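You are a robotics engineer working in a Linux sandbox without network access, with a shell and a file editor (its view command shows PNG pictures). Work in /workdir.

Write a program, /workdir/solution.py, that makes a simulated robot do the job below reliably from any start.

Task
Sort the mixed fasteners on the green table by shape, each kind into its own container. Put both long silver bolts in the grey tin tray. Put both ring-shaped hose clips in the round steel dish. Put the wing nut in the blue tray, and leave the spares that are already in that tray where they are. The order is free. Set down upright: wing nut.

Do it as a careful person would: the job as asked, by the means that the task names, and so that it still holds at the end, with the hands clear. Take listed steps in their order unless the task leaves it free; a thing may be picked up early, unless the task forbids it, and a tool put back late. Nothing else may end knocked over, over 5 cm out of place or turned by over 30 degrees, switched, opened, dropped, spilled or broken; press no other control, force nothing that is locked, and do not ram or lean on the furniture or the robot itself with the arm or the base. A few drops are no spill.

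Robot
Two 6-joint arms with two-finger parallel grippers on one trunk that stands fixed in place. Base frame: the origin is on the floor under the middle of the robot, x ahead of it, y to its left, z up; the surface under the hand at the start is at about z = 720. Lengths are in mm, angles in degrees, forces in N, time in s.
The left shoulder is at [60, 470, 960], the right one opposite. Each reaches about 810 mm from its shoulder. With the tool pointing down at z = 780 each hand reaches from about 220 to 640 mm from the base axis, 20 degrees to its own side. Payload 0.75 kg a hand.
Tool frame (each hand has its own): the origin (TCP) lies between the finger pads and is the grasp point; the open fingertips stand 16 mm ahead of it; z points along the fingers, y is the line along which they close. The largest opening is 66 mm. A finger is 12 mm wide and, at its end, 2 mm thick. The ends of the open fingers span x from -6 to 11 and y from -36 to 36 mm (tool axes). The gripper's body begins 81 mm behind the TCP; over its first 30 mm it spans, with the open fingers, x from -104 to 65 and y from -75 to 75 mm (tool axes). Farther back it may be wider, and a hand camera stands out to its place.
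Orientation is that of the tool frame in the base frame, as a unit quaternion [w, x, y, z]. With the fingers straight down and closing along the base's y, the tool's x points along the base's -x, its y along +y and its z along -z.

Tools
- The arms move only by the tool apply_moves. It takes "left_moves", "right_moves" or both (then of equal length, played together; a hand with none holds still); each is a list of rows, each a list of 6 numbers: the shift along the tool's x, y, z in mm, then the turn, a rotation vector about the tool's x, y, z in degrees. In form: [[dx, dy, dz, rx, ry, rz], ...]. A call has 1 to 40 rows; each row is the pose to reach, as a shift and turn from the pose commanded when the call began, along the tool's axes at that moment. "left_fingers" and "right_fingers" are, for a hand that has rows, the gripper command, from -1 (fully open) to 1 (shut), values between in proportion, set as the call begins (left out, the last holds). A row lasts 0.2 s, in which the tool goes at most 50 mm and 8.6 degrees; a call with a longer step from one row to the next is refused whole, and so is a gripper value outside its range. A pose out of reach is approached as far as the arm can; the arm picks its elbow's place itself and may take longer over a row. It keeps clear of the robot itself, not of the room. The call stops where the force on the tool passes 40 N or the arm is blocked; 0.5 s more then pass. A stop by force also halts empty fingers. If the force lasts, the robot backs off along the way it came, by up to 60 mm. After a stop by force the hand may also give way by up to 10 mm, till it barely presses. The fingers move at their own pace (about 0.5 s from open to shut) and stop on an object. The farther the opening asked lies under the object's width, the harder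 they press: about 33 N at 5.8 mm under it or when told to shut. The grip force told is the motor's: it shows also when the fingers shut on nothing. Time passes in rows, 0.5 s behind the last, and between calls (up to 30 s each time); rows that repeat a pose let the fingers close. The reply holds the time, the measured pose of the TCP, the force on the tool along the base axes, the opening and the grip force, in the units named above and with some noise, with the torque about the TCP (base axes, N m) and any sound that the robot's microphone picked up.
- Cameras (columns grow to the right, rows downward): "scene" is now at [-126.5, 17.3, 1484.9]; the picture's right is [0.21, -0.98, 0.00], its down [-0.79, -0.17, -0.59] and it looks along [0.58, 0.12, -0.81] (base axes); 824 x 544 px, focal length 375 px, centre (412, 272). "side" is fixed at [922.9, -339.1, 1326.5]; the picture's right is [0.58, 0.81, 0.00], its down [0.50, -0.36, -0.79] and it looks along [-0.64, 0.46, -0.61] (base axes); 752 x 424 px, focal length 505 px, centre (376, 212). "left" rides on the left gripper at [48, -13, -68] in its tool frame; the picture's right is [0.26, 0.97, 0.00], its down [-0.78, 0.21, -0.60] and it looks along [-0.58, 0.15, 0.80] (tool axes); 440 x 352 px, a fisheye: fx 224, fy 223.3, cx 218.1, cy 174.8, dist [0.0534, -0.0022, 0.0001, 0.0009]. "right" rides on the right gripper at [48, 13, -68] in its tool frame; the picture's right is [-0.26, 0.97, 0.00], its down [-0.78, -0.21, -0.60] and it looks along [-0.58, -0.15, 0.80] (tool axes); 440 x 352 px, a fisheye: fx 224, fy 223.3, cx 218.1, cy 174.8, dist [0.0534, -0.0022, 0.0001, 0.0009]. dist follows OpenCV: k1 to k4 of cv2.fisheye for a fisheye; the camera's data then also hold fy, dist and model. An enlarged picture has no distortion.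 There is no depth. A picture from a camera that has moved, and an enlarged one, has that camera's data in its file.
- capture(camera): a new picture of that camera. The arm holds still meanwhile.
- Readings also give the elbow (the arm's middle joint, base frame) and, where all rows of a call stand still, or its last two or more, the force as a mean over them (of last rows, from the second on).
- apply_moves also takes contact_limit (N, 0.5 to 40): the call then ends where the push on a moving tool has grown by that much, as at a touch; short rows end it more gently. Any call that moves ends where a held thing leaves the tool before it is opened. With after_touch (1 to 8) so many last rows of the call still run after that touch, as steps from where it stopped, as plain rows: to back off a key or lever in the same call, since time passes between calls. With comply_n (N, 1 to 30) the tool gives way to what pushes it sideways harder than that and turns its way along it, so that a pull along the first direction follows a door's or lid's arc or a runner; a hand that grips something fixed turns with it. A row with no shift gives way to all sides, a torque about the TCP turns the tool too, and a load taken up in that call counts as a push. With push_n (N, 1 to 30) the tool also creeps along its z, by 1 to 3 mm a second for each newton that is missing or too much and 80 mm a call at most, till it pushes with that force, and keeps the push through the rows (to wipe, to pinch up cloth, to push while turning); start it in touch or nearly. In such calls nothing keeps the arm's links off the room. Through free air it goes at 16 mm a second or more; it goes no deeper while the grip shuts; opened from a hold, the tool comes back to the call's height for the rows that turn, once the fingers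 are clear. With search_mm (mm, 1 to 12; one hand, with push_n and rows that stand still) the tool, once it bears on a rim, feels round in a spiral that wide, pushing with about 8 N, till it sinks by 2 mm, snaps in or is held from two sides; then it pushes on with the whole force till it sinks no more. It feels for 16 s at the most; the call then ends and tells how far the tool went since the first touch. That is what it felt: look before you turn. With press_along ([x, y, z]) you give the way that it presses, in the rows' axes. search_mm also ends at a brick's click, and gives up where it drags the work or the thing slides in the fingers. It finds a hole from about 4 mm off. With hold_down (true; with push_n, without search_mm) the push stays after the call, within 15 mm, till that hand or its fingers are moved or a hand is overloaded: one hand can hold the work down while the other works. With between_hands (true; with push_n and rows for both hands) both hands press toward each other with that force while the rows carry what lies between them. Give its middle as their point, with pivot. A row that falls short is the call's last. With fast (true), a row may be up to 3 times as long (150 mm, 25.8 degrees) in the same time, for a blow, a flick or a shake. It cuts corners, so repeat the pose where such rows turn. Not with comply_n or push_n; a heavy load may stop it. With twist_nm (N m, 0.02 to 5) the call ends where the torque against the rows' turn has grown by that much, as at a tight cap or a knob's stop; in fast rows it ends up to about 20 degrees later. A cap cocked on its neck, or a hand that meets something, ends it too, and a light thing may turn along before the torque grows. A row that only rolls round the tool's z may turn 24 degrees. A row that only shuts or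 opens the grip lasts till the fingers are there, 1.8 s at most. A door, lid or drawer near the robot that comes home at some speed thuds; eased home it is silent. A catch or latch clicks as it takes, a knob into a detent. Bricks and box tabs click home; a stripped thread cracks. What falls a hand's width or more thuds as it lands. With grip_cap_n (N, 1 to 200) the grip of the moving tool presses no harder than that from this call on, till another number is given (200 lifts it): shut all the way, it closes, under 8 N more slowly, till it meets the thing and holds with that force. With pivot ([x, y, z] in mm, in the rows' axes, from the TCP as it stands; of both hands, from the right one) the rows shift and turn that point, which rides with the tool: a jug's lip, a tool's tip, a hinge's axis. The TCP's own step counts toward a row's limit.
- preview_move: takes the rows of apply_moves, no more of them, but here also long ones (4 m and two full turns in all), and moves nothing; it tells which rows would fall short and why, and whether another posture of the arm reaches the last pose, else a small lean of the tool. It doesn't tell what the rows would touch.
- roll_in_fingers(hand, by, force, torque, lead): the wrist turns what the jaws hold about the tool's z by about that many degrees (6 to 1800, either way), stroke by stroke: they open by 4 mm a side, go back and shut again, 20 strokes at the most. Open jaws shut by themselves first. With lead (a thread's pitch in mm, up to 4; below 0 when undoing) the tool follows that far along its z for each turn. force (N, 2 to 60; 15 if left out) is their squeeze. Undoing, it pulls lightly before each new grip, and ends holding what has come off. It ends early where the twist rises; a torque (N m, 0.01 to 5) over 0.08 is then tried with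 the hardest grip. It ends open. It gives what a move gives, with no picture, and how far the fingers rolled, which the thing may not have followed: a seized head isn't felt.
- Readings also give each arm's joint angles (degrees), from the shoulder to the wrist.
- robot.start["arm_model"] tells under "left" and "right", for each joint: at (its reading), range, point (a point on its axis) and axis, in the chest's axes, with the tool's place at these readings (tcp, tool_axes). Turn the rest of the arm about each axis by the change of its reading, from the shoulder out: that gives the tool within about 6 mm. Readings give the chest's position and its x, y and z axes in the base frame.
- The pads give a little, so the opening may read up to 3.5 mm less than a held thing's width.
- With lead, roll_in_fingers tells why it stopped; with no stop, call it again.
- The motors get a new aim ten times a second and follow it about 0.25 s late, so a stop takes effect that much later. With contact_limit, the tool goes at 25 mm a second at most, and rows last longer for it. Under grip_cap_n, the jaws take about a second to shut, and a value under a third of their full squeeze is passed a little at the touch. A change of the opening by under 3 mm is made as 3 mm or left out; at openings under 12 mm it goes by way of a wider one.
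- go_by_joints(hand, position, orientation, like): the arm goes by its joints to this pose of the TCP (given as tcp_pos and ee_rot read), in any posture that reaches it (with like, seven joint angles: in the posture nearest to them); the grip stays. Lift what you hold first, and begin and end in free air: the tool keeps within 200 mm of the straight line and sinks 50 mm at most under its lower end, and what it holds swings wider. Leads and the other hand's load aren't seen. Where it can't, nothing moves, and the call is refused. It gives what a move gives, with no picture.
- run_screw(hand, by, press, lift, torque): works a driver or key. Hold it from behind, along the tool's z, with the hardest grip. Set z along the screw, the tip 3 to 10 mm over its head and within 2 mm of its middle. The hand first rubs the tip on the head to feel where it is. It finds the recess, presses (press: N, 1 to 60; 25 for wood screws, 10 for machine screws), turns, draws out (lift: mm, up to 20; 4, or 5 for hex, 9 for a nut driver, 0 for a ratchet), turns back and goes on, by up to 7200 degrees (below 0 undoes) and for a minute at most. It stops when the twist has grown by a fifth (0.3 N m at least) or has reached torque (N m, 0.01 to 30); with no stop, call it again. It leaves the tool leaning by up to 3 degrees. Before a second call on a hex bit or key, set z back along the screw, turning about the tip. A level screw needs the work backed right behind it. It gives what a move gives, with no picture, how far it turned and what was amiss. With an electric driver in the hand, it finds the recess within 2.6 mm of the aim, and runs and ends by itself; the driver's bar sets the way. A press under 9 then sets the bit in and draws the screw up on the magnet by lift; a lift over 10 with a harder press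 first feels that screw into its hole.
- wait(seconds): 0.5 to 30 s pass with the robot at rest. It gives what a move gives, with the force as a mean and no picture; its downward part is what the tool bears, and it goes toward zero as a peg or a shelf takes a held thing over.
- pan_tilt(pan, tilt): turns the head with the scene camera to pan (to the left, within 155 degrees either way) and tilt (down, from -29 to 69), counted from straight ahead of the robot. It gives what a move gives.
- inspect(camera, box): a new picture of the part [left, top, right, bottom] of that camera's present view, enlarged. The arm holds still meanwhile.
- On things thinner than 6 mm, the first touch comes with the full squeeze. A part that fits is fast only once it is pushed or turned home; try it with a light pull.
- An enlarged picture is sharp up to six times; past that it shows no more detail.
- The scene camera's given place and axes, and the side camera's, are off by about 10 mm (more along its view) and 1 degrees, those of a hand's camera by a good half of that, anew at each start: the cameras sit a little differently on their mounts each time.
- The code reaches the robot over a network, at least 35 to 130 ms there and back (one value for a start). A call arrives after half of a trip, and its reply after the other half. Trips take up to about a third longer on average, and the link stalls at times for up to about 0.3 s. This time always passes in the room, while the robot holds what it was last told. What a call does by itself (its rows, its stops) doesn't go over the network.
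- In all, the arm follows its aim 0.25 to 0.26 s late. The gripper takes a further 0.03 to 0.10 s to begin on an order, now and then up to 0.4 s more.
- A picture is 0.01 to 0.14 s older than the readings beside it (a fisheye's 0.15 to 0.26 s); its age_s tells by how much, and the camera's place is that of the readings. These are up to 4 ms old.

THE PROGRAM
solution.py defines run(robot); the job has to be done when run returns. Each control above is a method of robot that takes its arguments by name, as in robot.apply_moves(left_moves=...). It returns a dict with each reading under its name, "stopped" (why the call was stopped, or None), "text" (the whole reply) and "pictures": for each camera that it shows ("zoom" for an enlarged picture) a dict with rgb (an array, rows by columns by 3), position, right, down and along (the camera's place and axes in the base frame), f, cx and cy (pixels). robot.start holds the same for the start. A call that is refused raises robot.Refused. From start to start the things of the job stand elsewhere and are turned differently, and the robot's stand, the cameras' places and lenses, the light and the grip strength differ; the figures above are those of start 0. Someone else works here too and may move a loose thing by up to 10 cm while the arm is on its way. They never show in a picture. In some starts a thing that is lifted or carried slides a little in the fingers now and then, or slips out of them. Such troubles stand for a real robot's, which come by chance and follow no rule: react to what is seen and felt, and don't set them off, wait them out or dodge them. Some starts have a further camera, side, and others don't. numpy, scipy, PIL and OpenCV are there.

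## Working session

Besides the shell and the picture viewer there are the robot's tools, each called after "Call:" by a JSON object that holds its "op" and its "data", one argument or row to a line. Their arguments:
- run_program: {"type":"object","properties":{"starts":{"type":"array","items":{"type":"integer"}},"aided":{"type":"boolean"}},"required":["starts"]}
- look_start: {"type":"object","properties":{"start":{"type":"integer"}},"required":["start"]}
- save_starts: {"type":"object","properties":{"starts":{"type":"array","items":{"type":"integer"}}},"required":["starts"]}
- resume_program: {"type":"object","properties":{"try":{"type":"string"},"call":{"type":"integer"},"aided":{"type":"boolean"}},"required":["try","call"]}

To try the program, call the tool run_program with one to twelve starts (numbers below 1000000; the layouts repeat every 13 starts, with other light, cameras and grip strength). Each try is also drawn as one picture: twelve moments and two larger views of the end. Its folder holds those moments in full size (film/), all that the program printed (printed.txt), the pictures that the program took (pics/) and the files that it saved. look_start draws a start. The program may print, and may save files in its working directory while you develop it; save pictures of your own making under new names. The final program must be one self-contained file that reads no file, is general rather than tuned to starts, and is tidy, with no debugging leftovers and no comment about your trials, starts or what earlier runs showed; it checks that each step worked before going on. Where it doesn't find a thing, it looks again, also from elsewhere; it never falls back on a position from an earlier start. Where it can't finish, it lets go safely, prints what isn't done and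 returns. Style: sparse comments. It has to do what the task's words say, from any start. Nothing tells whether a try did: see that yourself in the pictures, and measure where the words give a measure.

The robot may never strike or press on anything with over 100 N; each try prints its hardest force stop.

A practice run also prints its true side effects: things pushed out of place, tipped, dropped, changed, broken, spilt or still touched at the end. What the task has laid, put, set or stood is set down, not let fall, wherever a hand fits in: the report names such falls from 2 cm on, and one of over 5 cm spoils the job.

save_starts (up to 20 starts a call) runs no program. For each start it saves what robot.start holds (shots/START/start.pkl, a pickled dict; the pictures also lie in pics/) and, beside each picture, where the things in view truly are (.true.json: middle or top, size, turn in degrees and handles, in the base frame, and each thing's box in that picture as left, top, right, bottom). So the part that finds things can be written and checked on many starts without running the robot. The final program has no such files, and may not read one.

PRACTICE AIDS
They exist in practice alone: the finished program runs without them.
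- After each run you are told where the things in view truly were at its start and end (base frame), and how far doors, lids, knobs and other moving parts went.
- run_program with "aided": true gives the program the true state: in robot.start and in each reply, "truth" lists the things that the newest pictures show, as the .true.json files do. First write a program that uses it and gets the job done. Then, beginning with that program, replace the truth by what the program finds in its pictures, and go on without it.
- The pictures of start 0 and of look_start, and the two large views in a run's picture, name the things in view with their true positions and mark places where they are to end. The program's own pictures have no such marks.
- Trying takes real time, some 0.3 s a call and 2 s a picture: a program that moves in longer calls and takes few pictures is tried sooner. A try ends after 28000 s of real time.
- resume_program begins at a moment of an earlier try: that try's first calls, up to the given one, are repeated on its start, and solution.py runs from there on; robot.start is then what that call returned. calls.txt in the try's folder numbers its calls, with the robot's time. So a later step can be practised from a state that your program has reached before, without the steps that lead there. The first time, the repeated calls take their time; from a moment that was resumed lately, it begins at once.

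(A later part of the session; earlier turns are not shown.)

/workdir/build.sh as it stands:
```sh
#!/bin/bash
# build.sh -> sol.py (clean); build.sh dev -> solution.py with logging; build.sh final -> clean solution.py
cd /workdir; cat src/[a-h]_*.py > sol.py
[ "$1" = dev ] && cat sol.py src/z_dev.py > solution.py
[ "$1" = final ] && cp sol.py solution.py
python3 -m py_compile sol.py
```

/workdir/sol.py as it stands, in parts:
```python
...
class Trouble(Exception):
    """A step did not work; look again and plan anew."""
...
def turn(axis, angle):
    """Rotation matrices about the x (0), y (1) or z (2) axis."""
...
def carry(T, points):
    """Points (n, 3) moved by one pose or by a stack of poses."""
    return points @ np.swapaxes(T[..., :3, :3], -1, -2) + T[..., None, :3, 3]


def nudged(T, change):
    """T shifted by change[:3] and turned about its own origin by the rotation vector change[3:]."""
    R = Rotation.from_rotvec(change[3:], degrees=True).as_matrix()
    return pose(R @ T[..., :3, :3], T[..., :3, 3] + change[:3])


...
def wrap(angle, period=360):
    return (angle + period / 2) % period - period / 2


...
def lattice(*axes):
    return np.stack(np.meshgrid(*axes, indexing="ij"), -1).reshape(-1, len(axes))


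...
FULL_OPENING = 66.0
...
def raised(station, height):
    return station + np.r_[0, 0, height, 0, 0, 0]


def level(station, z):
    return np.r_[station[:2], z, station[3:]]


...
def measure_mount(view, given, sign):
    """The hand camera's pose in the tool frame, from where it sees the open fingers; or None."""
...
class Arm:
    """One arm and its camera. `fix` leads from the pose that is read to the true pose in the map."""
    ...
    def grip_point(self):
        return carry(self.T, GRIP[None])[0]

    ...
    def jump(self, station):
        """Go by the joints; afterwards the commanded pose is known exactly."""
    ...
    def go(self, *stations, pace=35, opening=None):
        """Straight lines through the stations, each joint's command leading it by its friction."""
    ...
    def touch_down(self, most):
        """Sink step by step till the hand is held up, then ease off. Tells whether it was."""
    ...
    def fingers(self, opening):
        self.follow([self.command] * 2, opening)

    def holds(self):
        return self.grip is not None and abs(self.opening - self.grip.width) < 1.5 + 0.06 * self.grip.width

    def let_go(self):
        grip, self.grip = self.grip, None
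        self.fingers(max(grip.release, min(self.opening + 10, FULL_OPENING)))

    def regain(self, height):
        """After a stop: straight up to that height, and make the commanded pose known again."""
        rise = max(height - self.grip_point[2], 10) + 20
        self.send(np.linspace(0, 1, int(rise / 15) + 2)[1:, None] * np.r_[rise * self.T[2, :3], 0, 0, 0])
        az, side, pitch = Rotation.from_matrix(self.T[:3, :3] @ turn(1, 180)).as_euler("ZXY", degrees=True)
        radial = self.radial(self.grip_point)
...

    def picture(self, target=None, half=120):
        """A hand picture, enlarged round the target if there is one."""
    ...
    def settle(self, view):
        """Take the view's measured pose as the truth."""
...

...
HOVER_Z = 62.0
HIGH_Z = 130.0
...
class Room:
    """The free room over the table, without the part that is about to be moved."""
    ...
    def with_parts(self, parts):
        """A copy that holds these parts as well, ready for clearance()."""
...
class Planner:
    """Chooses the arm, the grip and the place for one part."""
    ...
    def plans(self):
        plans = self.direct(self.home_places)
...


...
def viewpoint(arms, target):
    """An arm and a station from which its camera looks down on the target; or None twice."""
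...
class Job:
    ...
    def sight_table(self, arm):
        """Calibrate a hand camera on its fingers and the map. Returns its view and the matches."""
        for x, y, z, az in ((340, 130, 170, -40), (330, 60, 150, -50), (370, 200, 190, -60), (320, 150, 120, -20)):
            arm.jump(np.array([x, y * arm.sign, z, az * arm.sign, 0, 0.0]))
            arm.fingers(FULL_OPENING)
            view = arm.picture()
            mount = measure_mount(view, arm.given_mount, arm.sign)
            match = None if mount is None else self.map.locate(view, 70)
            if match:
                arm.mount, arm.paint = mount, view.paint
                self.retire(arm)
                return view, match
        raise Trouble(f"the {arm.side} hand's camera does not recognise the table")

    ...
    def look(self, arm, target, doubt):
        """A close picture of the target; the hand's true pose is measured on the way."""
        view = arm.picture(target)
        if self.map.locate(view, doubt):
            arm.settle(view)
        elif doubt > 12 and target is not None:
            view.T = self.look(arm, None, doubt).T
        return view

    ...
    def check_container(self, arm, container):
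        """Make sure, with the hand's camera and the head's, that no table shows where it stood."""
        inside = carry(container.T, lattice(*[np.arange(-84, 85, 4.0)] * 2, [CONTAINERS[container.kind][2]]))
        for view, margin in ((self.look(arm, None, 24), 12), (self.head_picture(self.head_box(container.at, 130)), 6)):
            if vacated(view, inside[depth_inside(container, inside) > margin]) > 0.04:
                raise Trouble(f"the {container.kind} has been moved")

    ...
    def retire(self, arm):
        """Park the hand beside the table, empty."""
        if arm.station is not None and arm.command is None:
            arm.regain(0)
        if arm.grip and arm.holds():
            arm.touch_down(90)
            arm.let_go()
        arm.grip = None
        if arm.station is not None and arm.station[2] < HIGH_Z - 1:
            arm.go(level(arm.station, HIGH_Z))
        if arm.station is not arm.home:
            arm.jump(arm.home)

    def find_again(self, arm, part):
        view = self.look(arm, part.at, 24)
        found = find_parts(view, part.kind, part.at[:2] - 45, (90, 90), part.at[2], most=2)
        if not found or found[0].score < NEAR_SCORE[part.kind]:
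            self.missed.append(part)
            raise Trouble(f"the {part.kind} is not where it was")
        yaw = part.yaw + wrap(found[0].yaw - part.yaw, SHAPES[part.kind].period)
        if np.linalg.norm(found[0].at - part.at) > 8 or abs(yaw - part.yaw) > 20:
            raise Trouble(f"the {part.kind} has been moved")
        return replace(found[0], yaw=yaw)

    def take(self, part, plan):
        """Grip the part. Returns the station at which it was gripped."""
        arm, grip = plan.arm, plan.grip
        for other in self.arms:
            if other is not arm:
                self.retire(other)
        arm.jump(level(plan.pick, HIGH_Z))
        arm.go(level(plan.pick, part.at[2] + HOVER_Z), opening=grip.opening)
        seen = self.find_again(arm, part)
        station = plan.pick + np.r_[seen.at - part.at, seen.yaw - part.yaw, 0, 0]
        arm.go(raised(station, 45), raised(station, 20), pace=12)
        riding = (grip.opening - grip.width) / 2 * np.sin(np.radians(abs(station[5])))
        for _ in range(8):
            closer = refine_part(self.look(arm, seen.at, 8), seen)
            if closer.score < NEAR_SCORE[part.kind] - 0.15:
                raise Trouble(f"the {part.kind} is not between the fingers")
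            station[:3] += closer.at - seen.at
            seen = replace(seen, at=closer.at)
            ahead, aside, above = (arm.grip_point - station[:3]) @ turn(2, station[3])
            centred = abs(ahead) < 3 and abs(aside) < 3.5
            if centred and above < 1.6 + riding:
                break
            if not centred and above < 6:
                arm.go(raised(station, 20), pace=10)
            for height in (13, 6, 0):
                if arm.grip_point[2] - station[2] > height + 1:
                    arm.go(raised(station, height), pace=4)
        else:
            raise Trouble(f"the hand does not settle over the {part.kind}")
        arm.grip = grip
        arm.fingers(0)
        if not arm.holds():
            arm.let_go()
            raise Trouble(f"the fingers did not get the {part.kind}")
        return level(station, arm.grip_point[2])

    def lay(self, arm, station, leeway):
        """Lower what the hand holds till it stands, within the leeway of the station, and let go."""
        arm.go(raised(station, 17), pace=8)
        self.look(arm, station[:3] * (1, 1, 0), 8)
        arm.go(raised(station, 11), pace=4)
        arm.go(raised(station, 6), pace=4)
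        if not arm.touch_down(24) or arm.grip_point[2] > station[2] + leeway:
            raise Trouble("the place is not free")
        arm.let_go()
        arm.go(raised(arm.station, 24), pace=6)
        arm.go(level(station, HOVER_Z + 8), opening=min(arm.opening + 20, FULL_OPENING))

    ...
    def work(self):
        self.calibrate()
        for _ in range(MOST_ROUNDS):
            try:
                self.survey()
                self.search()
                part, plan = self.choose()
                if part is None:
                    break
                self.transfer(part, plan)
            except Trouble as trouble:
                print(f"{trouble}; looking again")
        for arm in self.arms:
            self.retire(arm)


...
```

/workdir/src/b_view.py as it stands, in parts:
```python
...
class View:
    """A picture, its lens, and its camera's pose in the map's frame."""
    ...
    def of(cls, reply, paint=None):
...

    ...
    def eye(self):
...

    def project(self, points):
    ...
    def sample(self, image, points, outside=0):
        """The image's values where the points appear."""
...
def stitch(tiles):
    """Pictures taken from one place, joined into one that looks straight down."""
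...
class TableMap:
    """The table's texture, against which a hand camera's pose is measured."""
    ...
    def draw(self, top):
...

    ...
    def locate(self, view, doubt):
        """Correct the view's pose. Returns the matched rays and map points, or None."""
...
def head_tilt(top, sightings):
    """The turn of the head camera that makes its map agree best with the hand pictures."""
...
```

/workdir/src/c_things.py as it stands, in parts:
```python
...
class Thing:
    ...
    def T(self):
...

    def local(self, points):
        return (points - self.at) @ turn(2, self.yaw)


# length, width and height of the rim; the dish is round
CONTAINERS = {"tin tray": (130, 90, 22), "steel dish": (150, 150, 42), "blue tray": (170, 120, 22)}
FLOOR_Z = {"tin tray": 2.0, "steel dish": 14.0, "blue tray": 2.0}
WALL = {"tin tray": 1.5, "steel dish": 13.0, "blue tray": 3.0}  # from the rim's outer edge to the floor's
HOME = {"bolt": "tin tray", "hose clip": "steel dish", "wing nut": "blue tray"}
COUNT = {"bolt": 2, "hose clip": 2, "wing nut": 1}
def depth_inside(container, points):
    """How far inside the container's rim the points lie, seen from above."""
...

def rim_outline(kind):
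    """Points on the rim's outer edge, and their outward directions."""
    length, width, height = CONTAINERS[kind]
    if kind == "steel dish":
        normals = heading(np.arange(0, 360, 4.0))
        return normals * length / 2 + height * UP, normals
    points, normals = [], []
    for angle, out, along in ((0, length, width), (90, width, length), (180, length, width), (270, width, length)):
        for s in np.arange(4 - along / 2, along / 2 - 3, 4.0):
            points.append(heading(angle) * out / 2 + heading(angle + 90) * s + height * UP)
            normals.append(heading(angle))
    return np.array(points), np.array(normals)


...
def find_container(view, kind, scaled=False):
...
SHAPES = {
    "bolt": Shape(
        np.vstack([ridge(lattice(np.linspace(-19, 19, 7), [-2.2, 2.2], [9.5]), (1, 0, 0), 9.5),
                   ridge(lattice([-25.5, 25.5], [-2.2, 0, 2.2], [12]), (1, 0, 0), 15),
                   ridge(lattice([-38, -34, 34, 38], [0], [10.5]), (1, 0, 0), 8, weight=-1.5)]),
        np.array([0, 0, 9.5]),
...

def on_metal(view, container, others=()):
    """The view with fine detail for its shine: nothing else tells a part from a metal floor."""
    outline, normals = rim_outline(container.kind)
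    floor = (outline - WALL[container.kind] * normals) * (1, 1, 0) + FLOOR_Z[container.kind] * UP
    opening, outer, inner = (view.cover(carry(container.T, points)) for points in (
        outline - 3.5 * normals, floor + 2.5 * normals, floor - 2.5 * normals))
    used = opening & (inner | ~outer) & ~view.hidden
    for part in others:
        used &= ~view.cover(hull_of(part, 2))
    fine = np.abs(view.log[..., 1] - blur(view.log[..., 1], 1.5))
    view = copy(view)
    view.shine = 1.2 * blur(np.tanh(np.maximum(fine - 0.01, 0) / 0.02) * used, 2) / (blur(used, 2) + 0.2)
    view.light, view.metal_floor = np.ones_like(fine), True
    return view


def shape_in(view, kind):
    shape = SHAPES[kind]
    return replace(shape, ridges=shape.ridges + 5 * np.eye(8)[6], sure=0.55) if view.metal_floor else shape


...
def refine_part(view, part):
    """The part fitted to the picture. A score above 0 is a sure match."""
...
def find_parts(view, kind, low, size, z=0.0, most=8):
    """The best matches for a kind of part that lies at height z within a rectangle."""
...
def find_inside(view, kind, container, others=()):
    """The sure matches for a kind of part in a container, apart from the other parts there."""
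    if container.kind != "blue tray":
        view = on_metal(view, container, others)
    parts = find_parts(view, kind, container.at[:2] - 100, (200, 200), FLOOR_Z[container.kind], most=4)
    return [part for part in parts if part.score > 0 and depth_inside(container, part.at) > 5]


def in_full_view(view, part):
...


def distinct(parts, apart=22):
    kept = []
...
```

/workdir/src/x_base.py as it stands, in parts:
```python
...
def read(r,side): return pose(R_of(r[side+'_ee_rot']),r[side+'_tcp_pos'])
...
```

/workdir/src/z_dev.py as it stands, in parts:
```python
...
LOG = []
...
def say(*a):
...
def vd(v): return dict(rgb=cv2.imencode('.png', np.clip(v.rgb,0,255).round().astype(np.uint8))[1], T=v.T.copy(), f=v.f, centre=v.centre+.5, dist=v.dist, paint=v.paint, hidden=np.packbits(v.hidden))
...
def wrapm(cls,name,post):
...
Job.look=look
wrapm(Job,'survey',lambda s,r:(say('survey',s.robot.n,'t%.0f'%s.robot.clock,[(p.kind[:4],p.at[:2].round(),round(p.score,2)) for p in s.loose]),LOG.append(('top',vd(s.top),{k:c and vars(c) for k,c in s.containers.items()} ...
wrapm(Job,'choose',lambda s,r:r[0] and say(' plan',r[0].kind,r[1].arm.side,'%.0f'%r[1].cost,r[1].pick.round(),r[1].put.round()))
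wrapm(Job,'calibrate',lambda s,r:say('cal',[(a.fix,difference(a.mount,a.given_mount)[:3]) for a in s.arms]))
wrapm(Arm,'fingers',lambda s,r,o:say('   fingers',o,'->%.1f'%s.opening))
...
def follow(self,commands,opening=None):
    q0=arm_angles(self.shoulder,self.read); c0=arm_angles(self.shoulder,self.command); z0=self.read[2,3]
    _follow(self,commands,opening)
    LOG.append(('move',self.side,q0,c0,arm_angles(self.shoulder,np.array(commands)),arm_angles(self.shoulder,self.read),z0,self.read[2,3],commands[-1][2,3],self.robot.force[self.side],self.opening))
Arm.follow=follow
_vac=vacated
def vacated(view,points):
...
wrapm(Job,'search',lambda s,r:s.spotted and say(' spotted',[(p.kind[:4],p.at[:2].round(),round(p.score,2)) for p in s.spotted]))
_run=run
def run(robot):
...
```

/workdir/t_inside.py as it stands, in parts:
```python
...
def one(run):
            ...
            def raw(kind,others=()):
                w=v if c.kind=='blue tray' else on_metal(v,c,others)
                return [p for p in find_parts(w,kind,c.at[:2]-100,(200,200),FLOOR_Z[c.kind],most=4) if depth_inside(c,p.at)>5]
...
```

```bash
cd /workdir && python3 - <<'E'
s=open('src/c_things.py').read()
s=s.replace('''def on_metal(view, container, others=()):
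    """The view with fine detail for its shine: nothing else tells a part from a metal floor."""
''','''def view_into(view, container, others=()):
    """The view prepared for finding parts in a container. On metal, only fine detail tells them."""
    if container.kind == "blue tray":
        return view
''')
s=s.replace("np.eye(8)[6], sure=0.55)","np.eye(8)[6], sure=shape.sure - 0.15)")
s=s.replace('''    if container.kind != "blue tray":
        view = on_metal(view, container, others)
    parts = find_parts(view, kind, container.at[:2] - 100, (200, 200), FLOOR_Z[container.kind], most=4)
''','''    parts = find_parts(view_into(view, container, others), kind, container.at[:2] - 100, (200, 200),
                       FLOOR_Z[container.kind], most=4)
''')
s=s.replace('''def rim_outline(kind):''','''def vacated(view, container, margin):
    """Whether the table shows where the container is thought to stand."""
    points = carry(container.T, lattice(*[np.arange(-84, 85, 4.0)] * 2, [CONTAINERS[container.kind][2]]))
    return view.sample(view.table, points[depth_inside(container, points) > margin]).mean() > 0.04


def rim_outline(kind):''')
s=s.replace('''        return (points - self.at) @ turn(2, self.yaw)
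''','''        return (points - self.at) @ turn(2, self.yaw)

    def to_own(self, part):
        return replace(part, at=self.local(part.at), yaw=part.yaw - self.yaw)

    def from_own(self, part):
        return replace(part, at=carry(self.T, part.at[None])[0], yaw=part.yaw + self.yaw)
''')
open('src/c_things.py','w').write(s)
E
cat > src/f_job.py <<'E'


# ---------------------------------------------------------------- the job

FIELD_LOW, FIELD_SIZE = (170, -400), (520, 820)
NEARLY, FAINTLY = -0.08, -0.25  # scores that will do for a known part, and for a second look
MOST_ROUNDS = 40


class Job:
    def __init__(self, robot):
        self.robot = robot
        self.arms = [Arm(robot, side) for side in ("left", "right")]
        self.map = TableMap()
        self.head_fix, self.wide, self.top = None, None, None
        self.containers = {}
        self.loose = {kind: [] for kind in COUNT}  # still to be moved
        self.sorted = {kind: [] for kind in COUNT}  # seen in their container just now
        self.laid = {kind: [] for kind in COUNT}  # left there earlier, in the container's frame
        self.spotted = {kind: [] for kind in COUNT}  # seen by a hand camera only
        self.dropped = {}  # where the hand was when a part of that kind slipped out
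        self.hints, self.missed, self.failures = [], [], []

    # ---- seeing

    def head_picture(self, middle, half):
        uv = self.wide.project(middle + lattice([-half, half], [-half, half], [0.0]))
        uv = np.clip(uv, 0, self.wide.rgb.shape[1::-1])
        reply = self.robot.inspect(camera="scene", box=[int(v) for v in (*uv.min(0), *uv.max(0))])
        view = View.of(reply, self.top and self.top.paint)
        if self.head_fix is not None:
            view.T = self.head_fix @ view.T
        return view

    def overview(self):
        self.make_way()
        if self.wide is None:
            self.robot.pan_tilt(pan=0, tilt=54)
            self.wide = View.of(self.robot.capture(camera="scene"))
        return stitch([self.head_picture(middle, 158) for middle in lattice([340, 620], [-300, 0, 300], [0])])

    def sight_table(self, arm):
        """Calibrate a hand camera on its fingers and the map. Returns its view and the matches."""
        for x, y, z, az in ((340, 130, 170, -40), (330, 60, 150, -50), (370, 200, 190, -60), (320, 150, 120, -20)):
            arm.jump(np.array([x, y * arm.sign, z, az * arm.sign, 0, 0.0]))
            arm.fingers(FULL_OPENING)
            view = arm.picture()
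            mount = measure_mount(view, arm.given_mount, arm.sign)
            match = None if mount is None else self.map.locate(view, 70)
            if match:
                arm.mount, arm.paint = mount, view.paint
                self.retire(arm)
                return view, match
        raise Trouble(f"the {arm.side} hand's camera does not recognise the table")

    def calibrate(self):
        top = self.overview()
        given = top.T
        self.map.draw(top)
        sights = [self.sight_table(arm) for arm in self.arms]
        top.T = nudged(top.T, np.r_[0, 0, 0, head_tilt(top, [(view.T, *match) for view, match in sights]), 0])
        fits = [find_container(top, kind, scaled=True) for kind in CONTAINERS]
        top.T[2, 3] /= np.median([scale for container, scale in fits if container] or [1.0])
        self.head_fix = top.T @ np.linalg.inv(given)
        self.map.draw(top)
        for arm, (view, _) in zip(self.arms, sights):
            self.map.locate(view, 45)
            arm.settle(view)

    def look(self, arm, target, doubt):
        """A close picture of the target; the hand's true pose is measured on the way."""
        view = arm.picture(target)
        if self.map.locate(view, doubt):
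            arm.settle(view)
        elif doubt > 12 and target is not None:
            view.T = self.look(arm, None, doubt).T
        return view

    def holder(self, part):
        return next((container for container in self.containers.values() if depth_inside(container, part.at) > 0), None)

    def placed(self, kind):
        home = self.containers.get(HOME[kind])
        return [home.from_own(part) for part in self.laid[kind]] if home else []

    def lacking(self, kind):
        return COUNT[kind] - len(self.sorted[kind]) - len(self.loose[kind])

    def note_container(self, view, kind):
        container, before = find_container(view, kind)[0], self.containers.get(kind)
        if container and before:
            container.yaw = before.yaw + wrap(container.yaw - before.yaw, 180)
        if container:
            self.containers[kind] = container
        elif before and vacated(view, before, 6):
            del self.containers[kind]

    def note_sorted(self, view, kind):
        home, most = self.containers.get(HOME[kind]), COUNT[kind] if kind in self.dropped else len(self.laid[kind])
        if home and most:
            self.sorted[kind] = distinct(self.sorted[kind] + find_inside(view, kind, home))[:most]
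            if len(self.sorted[kind]) >= len(self.laid[kind]):
                self.laid[kind] = [home.to_own(part) for part in self.sorted[kind]]

    def note_loose(self, view, kind, low, size):
        """Note the sure matches outside the kind's container. Returns the doubtful ones."""
        matches = [part for part in find_parts(view, kind, low, size) if not self.holder(part)
                   and sum(np.linalg.norm(part.at - other.at) < 8 for other in self.missed) < 2]
        sure = [part for part in matches if part.score > 0 and (view is self.top or in_full_view(view, part))]
        if kind in self.dropped and len(sure) < self.lacking(kind):
            for other in COUNT:
                if other != kind and HOME[other] in self.containers:
                    sure += find_inside(view, kind, self.containers[HOME[other]], self.placed(other))
        self.loose[kind] = distinct(self.loose[kind] + sure)[:COUNT[kind] - len(self.sorted[kind])]
        return [part for part in matches if part.score > FAINTLY and all(part is not other for other in sure)][:3]

    def survey(self):
        self.top = self.overview()
        self.map.draw(self.top)
        for kind in CONTAINERS:
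            self.note_container(self.top, kind)
        self.hints = []
        for kind in COUNT:
            self.sorted[kind], self.loose[kind] = [], self.spotted[kind]
            self.note_sorted(self.top, kind)
            self.hints += self.note_loose(self.top, kind, FIELD_LOW, FIELD_SIZE)

    def search(self):
        """Look with the hands for whatever the head camera does not show clearly."""
        targets = []
        for kind in COUNT:
            if self.lacking(kind) > 0:
                targets += [part.at for part in self.placed(kind) if len(self.laid[kind]) > len(self.sorted[kind])]
                targets += [part.at for part in self.hints if part.kind == kind]
                if kind in self.dropped:
                    targets += [self.dropped[kind], *(container.at for container in self.containers.values())]
        targets += list(lattice([225, 365, 505, 620], [-60, 70, -190, 200, -320, 330], [0.0]))
        visited = []
        while targets:
            kinds = [kind for kind in COUNT if self.lacking(kind) > 0]
            missing = [kind for kind in CONTAINERS if kind not in self.containers]
            if not kinds and not missing:
                break
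            target = targets.pop(0)
            arm, station = viewpoint(self.arms, target)
            if arm is None or any(np.linalg.norm(target - other) < 20 for other in visited):
                continue
            visited.append(target)
            self.make_way(arm)
            arm.jump(station)
            arm.fingers(FULL_OPENING)
            view = self.look(arm, None if missing else target, 30)
            for kind in missing:
                self.note_container(view, kind)
            for kind in kinds:
                known = list(self.loose[kind])
                self.note_sorted(view, kind)
                doubtful = self.note_loose(view, kind, target[:2] - 85, (170, 170))
                self.spotted[kind] = [part for part in self.loose[kind] if all(part is not other for other in known)]
                targets = [part.at for part in doubtful if part.score > 2 * NEARLY] + targets

    def close_look(self, arm, part, doubt):
        view, holder = self.look(arm, part.at, doubt), self.holder(part)
        return view_into(view, holder) if holder else view

    def find_again(self, arm, part):
        found = find_parts(self.close_look(arm, part, 24), part.kind, part.at[:2] - 45, (90, 90), part.at[2], most=3)
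        found = [other for other in found if other.score > NEARLY]
        if not found:
            self.missed.append(part)
            raise Trouble(f"the {part.kind} is not where it was")
        seen = min(found, key=lambda other: np.linalg.norm(other.at - part.at))
        yaw = part.yaw + wrap(seen.yaw - part.yaw, SHAPES[part.kind].period)
        if np.linalg.norm(seen.at - part.at) > 8 or abs(yaw - part.yaw) > 20:
            raise Trouble(f"the {part.kind} has been moved")
        return replace(seen, yaw=yaw)

    def check_container(self, arm, container):
        if (vacated(self.look(arm, None, 24), container, 12)
                or vacated(self.head_picture(container.at, 130), container, 6)):
            raise Trouble(f"the {container.kind} has been moved")

    # ---- moving

    def retire(self, arm):
        """Park the hand beside the table, empty."""
        if arm.station is not None and arm.command is None:
            arm.regain(0)
        if arm.holds():
            arm.touch_down(90)
            arm.let_go()
        arm.grip = None
        if arm.station is not None and arm.station[2] < HIGH_Z - 1:
            arm.go(level(arm.station, HIGH_Z))
        if arm.station is not arm.home:
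            arm.jump(arm.home)

    def make_way(self, worker=None):
        for arm in self.arms:
            if arm is not worker:
                self.retire(arm)

    def take(self, part, plan):
        """Grip the part. Returns the station at which it was gripped."""
        arm, grip = plan.arm, plan.grip
        self.make_way(arm)
        arm.jump(level(plan.pick, HIGH_Z))
        arm.go(level(plan.pick, part.at[2] + HOVER_Z), opening=grip.opening)
        seen = self.find_again(arm, part)
        station = plan.pick + np.r_[seen.at - part.at, seen.yaw - part.yaw, 0, 0]
        arm.go(raised(station, 45), raised(station, 20), pace=12)
        riding = (grip.opening - grip.width) / 2 * np.sin(np.radians(abs(station[5])))
        for _ in range(8):
            closer = refine_part(self.close_look(arm, seen, 8), seen)
            if closer.score < FAINTLY:
                raise Trouble(f"the {part.kind} is not between the fingers")
            station[:3] += closer.at - seen.at
            seen = replace(seen, at=closer.at)
            ahead, aside, above = (arm.grip_point - station[:3]) @ turn(2, station[3])
            centred = abs(ahead) < 3 and abs(aside) < 3.5
            if centred and above < 1.6 + riding:
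                break
            if not centred and above < 6:
                arm.go(raised(station, 20), pace=10)
            for height in (13, 6, 0):
                if arm.grip_point[2] - station[2] > height + 1:
                    arm.go(raised(station, height), pace=4)
        else:
            raise Trouble(f"the hand does not settle over the {part.kind}")
        arm.grip = grip
        arm.fingers(0)
        if not arm.holds():
            arm.let_go()
            raise Trouble(f"the fingers did not get the {part.kind}")
        return level(station, arm.grip_point[2])

    def lay(self, arm, station, leeway):
        """Lower what the hand holds till it stands, within the leeway of the station, and let go."""
        arm.go(raised(station, 17), pace=8)
        self.look(arm, station[:3] * (1, 1, 0), 8)
        arm.go(raised(station, 11), pace=4)
        arm.go(raised(station, 6), pace=4)
        if not arm.touch_down(24) or arm.grip_point[2] > station[2] + leeway:
            raise Trouble("the place is not free")
        arm.let_go()
        arm.go(raised(arm.station, 24), pace=6)
        arm.go(level(station, HOVER_Z + 8), opening=min(arm.opening + 20, FULL_OPENING))

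    def transfer(self, kind, part, plan):
        arm, home = plan.arm, self.holder(plan.spot)
        self.spotted[kind] = [other for other in self.spotted[kind] if other is not part]
        self.failures.append((arm, plan.pick))
        gripped = self.take(part, plan)
        put = raised(plan.put, gripped[2] - plan.pick[2] if gripped[5] == 0 else 0)
        z = gripped[2] - part.at[2] + plan.lift
        self.failures[-1] = arm, plan.put
        try:
            arm.go(level(gripped, z), pace=10)
            arm.go(level(put, z), pace=22)
            if home:
                self.check_container(arm, home)
            if not arm.holds():
                raise Trouble(f"the {kind} has slipped out")
            self.lay(arm, put, 5 if kind == "wing nut" else 18)
        except Trouble:
            if arm.holds():
                if arm.command is None:
                    arm.regain(0)
                arm.go(level(arm.station, z), pace=12)
                arm.go(level(gripped, z), pace=22)
                self.lay(arm, gripped, np.inf)
            else:
                self.dropped[kind] = arm.grip_point * (1, 1, 0)
            raise
        self.failures.pop()
        if home:
            self.laid[kind] = (self.laid[kind] + [home.to_own(plan.spot)])[-COUNT[kind]:]

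    def choose(self):
        """The easiest next move as (kind, part, plan), or None."""
        parts = [part for kind in COUNT for part in self.loose[kind] + self.placed(kind)]
        empty, options = Room(self.top, self.containers, parts), []
        for kind in COUNT:
            for part in self.loose[kind] if HOME[kind] in self.containers else []:
                room = empty.with_parts([other for other in parts if other is not part])
                first = COUNT[kind] - len(self.laid[kind]) > 1
                planner = Planner(self.arms, room, part, self.containers[HOME[kind]], first, self.failures)
                options += [(kind, part, plan) for plan in planner.plans()[:1]]
        return min(options, key=lambda option: option[2].cost, default=None)

    def undone(self):
        counts = {kind: COUNT[kind] - len(self.sorted[kind]) for kind in COUNT}
        return [f"{count} {kind}(s) not seen in the {HOME[kind]}" for kind, count in counts.items() if count]

    def work(self):
        idle = 0
        for _ in range(MOST_ROUNDS):
            try:
                if self.head_fix is None:
                    self.calibrate()
                self.survey()
                move = self.choose()
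                if move is None:
                    self.search()
                    move = self.choose()
                if move:
                    self.transfer(*move)
                idle = 0 if move else idle + 1
                if idle == 2 or not self.undone():
                    break
            except (Trouble, self.robot.Refused) as trouble:
                print(f"{trouble}; looking again")

    def finish(self):
        for arm in self.arms * 3:
            try:
                self.retire(arm)
            except (Trouble, self.robot.Refused) as trouble:
                print(trouble)
        print("Not done: " + "; ".join(self.undone()) if self.undone() else "All parts are in their containers.")


def run(robot):
    job = Job(robot)
    try:
        job.work()
    finally:
        job.finish()
E
python3 - <<'E'
s=open('/workdir/src/z_dev.py').read()
a=s.index("wrapm(Job,'survey'"); b=s.index("wrapm(Job,'calibrate'")
s=s[:a]+'''def short(d): return [(p.kind[:4],p.at[:2].round(),round(float(p.score),2)) for l in d.values() for p in l]
def flat(d): return [vars(p) for l in d.values() for p in l]
wrapm(Job,'survey',lambda s,r:(say('survey',s.robot.n,'t%.0f'%s.robot.clock,short(s.loose),'in',short(s.sorted),[c.at[:2].round() for c in s.containers.values()]),LOG.append(('top',vd(s.top),{k:c and vars(c) for k,c in s.containers.items()},flat(s.loose),flat(s.laid)))))
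wrapm(Job,'choose',lambda s,r:r and say(' plan',r[1].kind,r[2].arm.side,'%.0f'%r[2].cost,r[2].pick.round(),r[2].put.round(),'lift',r[2].lift))
'''+s[b:]
a=s.index("_vac=vacated"); b=s.index("_run=run")
s=s[:a]+'''wrapm(Job,'search',lambda s,r:say(' searched',short(s.loose),'in',short(s.sorted)))
'''+s[b:]
s=s.replace("    LOG.append(('move'","    0 and LOG.append(('move'")
open('/workdir/src/z_dev.py','w').write(s)
E
sed -i "s/w=v if c.kind=='blue tray' else on_metal(v,c,others)/w=view_into(v,c,others)/" t_inside.py; ./build.sh dev
```

```text
(no output)
```

Call:
{"op": "run_program", "data": {
  "starts": [4],
  "aided": true
}}

```text
start 4: the program ran to its end; ended at 263 s after 206 calls; force stops 0; side effects: none; picture: runs/016_start4/film.png
truly, at the start (base frame, mm): bolt middle [230.0, -33.0, 729.0], turned 87.0 degrees; tin scrap tray middle [354.0, -166.0, 731.0], turned 76.0 degrees; bolt middle [398.0, -45.0, 729.0], turned 129.0 degrees; hose clip middle [300.0, 168.0, 726.0], turned -100.0 degrees; steel parts dish middle [359.0, 308.0, 741.0], turned -65.0 degrees; hose clip middle [391.0, 49.0, 726.0], turned -52.0 degrees; wing nut middle [451.0, 113.0, 730.0], turned -85.0 degrees; blue spares tray middle [592.0, 82.0, 731.0], turned 10.0 degrees; spark plug middle [532.0, -68.0, 728.0], turned 160.0 degrees; clear glass fuse middle [515.0, -190.0, 723.0], turned 110.0 degrees; blown glass fuse middle [545.0, -150.0, 723.0], turned 55.0 degrees; copper wire reel middle [603.0, -47.0, 744.0], turned 100.0 degrees; insulating tape middle [595.0, -165.0, 729.0], turned 90.0 degrees; blue spare coil middle [532.0, 100.0, 733.0], turned 18.0 degrees; spare fibre washer middle [544.0, 40.0, 722.0], turned 15.0 degrees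; solder reel middle [600.0, -230.0, 733.0], turned 120.0 degrees
truly, at the end (base frame, mm): bolt middle [367.0, -153.0, 731.0], turned 33.0 degrees; tin scrap tray middle [356.0, -171.0, 731.0], turned 76.0 degrees; bolt middle [346.0, -193.0, 731.0], turned -172.0 degrees; hose clip middle [370.0, 286.0, 740.0], turned -97.0 degrees; steel parts dish middle [359.0, 308.0, 741.0], turned -65.0 degrees; hose clip middle [338.0, 330.0, 740.0], turned -148.0 degrees; wing nut middle [622.0, 64.0, 732.0], turned -40.0 degrees; blue spares tray middle [592.0, 82.0, 731.0], turned 10.0 degrees; multimeter dial middle [568.0, 485.0, 751.0], turned to -0.0 degrees (shut -48.0, open 48.0); pliers middle [532.0, -318.0, 728.0], turned 102.0 degrees; pink multimeter middle [565.0, 485.0, 738.0], turned 90.0 degrees; black test probe middle [575.0, 385.0, 725.0], turned -180.0 degrees; clear glass fuse middle [515.0, -190.0, 723.0], turned 110.0 degrees; red test probe middle [575.0, 590.0, 725.0], turned 180.0 degrees; solder reel middle [600.0, -230.0, 733.0], turned 120.0 degrees
truly, parts that move: multimeter dial turns from -48 (shut) to 48 (open) degrees: -0 at the start, -0 to -0 on the way, -0 at the end
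All parts are in their containers.
```

```bash
cd /workdir && cat runs/016_start4/dev.txt | cut -c1-220 | grep -v fingers
```

```text
cal [(([-2.4, -6.9,  1.2, -0.2, -1.6, -0. ]), ([-8. ,  0.1,  4.9])), (([-4.7, -2.7,  3.1,  0.7,  0.6, -4.9]), ([ 6.4, 10.2, -0.1]))]
survey 24 t22 [('bolt', ([395., -50.]), 0.18), ('hose', ([302., 164.]), 0.29), ('hose', ([392.,  48.]), 0.25), ('wing', ([449., 108.]), 0.11)] in [] [([ 350., -170.]), ([358., 304.]), ([590.,  77.])]
 plan hose clip left 8 [302. 164.   7. -22.   0.   0.] [372. 281.  21. -25.   0.   0.] lift 54.0
   look 27 z62 err [-0.2 -2.1 -1. ] dfix [-0.7 -2.   0.3 -0.1  0.3 -0.6] w62.0
   look 29 z27 err [-0.4 -0.1  0.4] dfix [-0.9  0.1 -0.6  0.1  0.2 -0.1] w62.0
   look 33 z7 err [ 0.  -0.6  0.7] dfix [ 0.3 -0.9 -0.1 -0.2 -0.  -0. ] w62.0
   look 37 z60 err [1.9 2.1 2. ] dfix [ 1.9  1.  -0.5  0.7 -0.2  0.1] w39.0
   look 40 z37 err [ 1.6 -0.4  1.8] dfix NOREG w39.0
   touch True z19.8
survey 58 t74 [('bolt', ([395., -50.]), 0.18), ('hose', ([392.,  48.]), 0.25), ('wing', ([449., 108.]), 0.13)] in [('hose', ([370., 279.]), 0.34)] [([ 350., -170.]), ([358., 304.]), ([590.,  77.])]
 plan bolt right 17 [395. -50.   7. -47.   0.   0.] [ 344. -193.    9.   10.    0.    0.] lift 34.0
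   look 61 z62 err [-0.7 -3.3 -1.9] dfix [0.9 0.5 0.6 0.3 0.5 0. ] w26.9
   look 63 z27 err [ 1.6 -2.7 -4.6] dfix [ 0.1  0.1 -0.5  0.   0.  -0.1] w26.9
   look 67 z7 err [-0.2 -0.5 -0.7] dfix [-0.1 -0.1  0.1  0.1 -0.1  0.1] w27.3
   look 71 z40 err [2.2 3.3 1.9] dfix [-1.1 -0.7 -0.7 -0.4 -0.5 -0.4] w8.6
   look 74 z25 err [-0.   0.2  0. ] dfix NOREG w8.6
   touch True z8.4
survey 92 t118 [('hose', ([392.,  48.]), 0.26), ('wing', ([449., 108.]), 0.11)] in [('bolt', ([ 335., -199.]), 0.28), ('hose', ([370., 280.]), 0.33)] [([ 352., -174.]), ([358., 304.]), ([590.,  77.])]
 plan hose clip left 17 [392.  48.   7.  33.   0.   0.] [342. 323.  21. -50.   0.   0.] lift 54.0
   look 95 z62 err [-2.4 -0.9  1.5] dfix [-2.5 -0.7  1.3 -0.3 -0.3  0.6] w62.0
   look 97 z27 err [-0.1  1.5 -1.6] dfix [ 0.  -0.3 -0.4 -0.   0.  -0.1] w62.0
   look 101 z7 err [ 0.  -0.   0.1] dfix [ 0.1 -0.4  0.4 -0.  -0.1 -0.1] w62.0
   look 105 z60 err [1.4 8.7 3.6] dfix [ 3.6  3.1 -1.8  0.3  0.6 -0.5] w40.6
   look 108 z37 err [-0.3  1.3 -0.3] dfix NOREG w40.6
   touch True z19.4
survey 126 t163 [('wing', ([449., 108.]), 0.12)] in [('bolt', ([ 334., -197.]), 0.29), ('hose', ([370., 279.]), 0.36), ('hose', ([336., 322.]), 0.31)] [([ 352., -174.]), ([359., 304.]), ([590.,  77.])]
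 plan wing nut left 45 [449. 108.   9. -85.  39.   0.] [623.  58.  11. -40.  39.   0.] lift 36.0
   look 129 z62 err [ 0.5 -6.3 -3.2] dfix [-7.   0.3 -1.6  0.8  0.7  0.2] w30.8
   look 131 z29 err [-0.3 -0.5  0.5] dfix [-0.3 -0.2 -0.6  0.   0.1 -0.1] w30.8
   look 135 z9 err [0.4 2.3 1.1] dfix [-0.  -0.1  0.1 -0.1 -0.  -0.1] w30.8
   look 140 z9 err [0.8 1.9 0.6] dfix [ 0.2 -0.1  0.1  0.  -0.   0. ] w30.8
   look 144 z46 err [ 6.1 -1.2 -1.6] dfix [ 2.2 -5.   0.8 -0.4 -1.1  0.7] w11.3
   look 147 z29 err [1.3 0.1 2.1] dfix [ 0.4 -0.   0.5 -0.5  0.2 -0.2] w11.3
   touch True z11.2
survey 165 t210 [] in [('bolt', ([ 335., -199.]), 0.3), ('hose', ([370., 279.]), 0.36), ('hose', ([336., 320.]), 0.31), ('wing', ([619.,  58.]), 0.07)] [([ 352., -174.]), ([358., 304.]), ([590.,  76.])]
   look 168 z130 err [-4.4 -3.2 -6.3] dfix [-0.1 -1.9 -0.5  0.1 -0.4  0.3] w65.9
   look 172 z130 err [-9.5  2.3 -4.3] dfix [-0.6  4.   3.1 -0.9 -0.4  0.3] w65.5
 searched [('bolt', ([228., -35.]), 0.17)] in [('bolt', ([ 335., -199.]), 0.3), ('hose', ([370., 279.]), 0.36), ('hose', ([336., 320.]), 0.31), ('wing', ([619.,  58.]), 0.07)]
 plan bolt right 23 [228. -35.   9.  89.   0.  22.] [ 357. -154.    9.   30.    0.    0.] lift 34.0
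   look 176 z62 err [ 5.5 -3.1  1.4] dfix [ 2.2  3.1  2.5 -0.9  0.3  0.2] w26.9
   look 178 z29 err [-1.2  1.2 -0.2] dfix NOREG w26.9
   look 182 z9 err [-0.1  0.3  2.3] dfix NOREG w26.5
   look 186 z45 err [-0.7  3.1 -1.7] dfix [-1.9 -1.4 -1.6  0.9 -0.  -0.5] w8.6
   look 189 z26 err [0.5 1.4 0.3] dfix NOREG w8.6
   touch True z13.4
survey 206 t262 [] in [('bolt', ([ 334., -197.]), 0.32), ('bolt', ([ 360., -153.]), 0.21), ('hose', ([370., 279.]), 0.35), ('hose', ([336., 320.]), 0.33), ('wing', ([619.,  58.]), 0.06)] [([ 352., -174.]), ([359., 304.])
 searched [] in [('bolt', ([ 334., -197.]), 0.32), ('bolt', ([ 360., -153.]), 0.21), ('hose', ([370., 279.]), 0.35), ('hose', ([336., 320.]), 0.33), ('wing', ([619.,  58.]), 0.06)]
>> All parts are in their containers.
real 260
```

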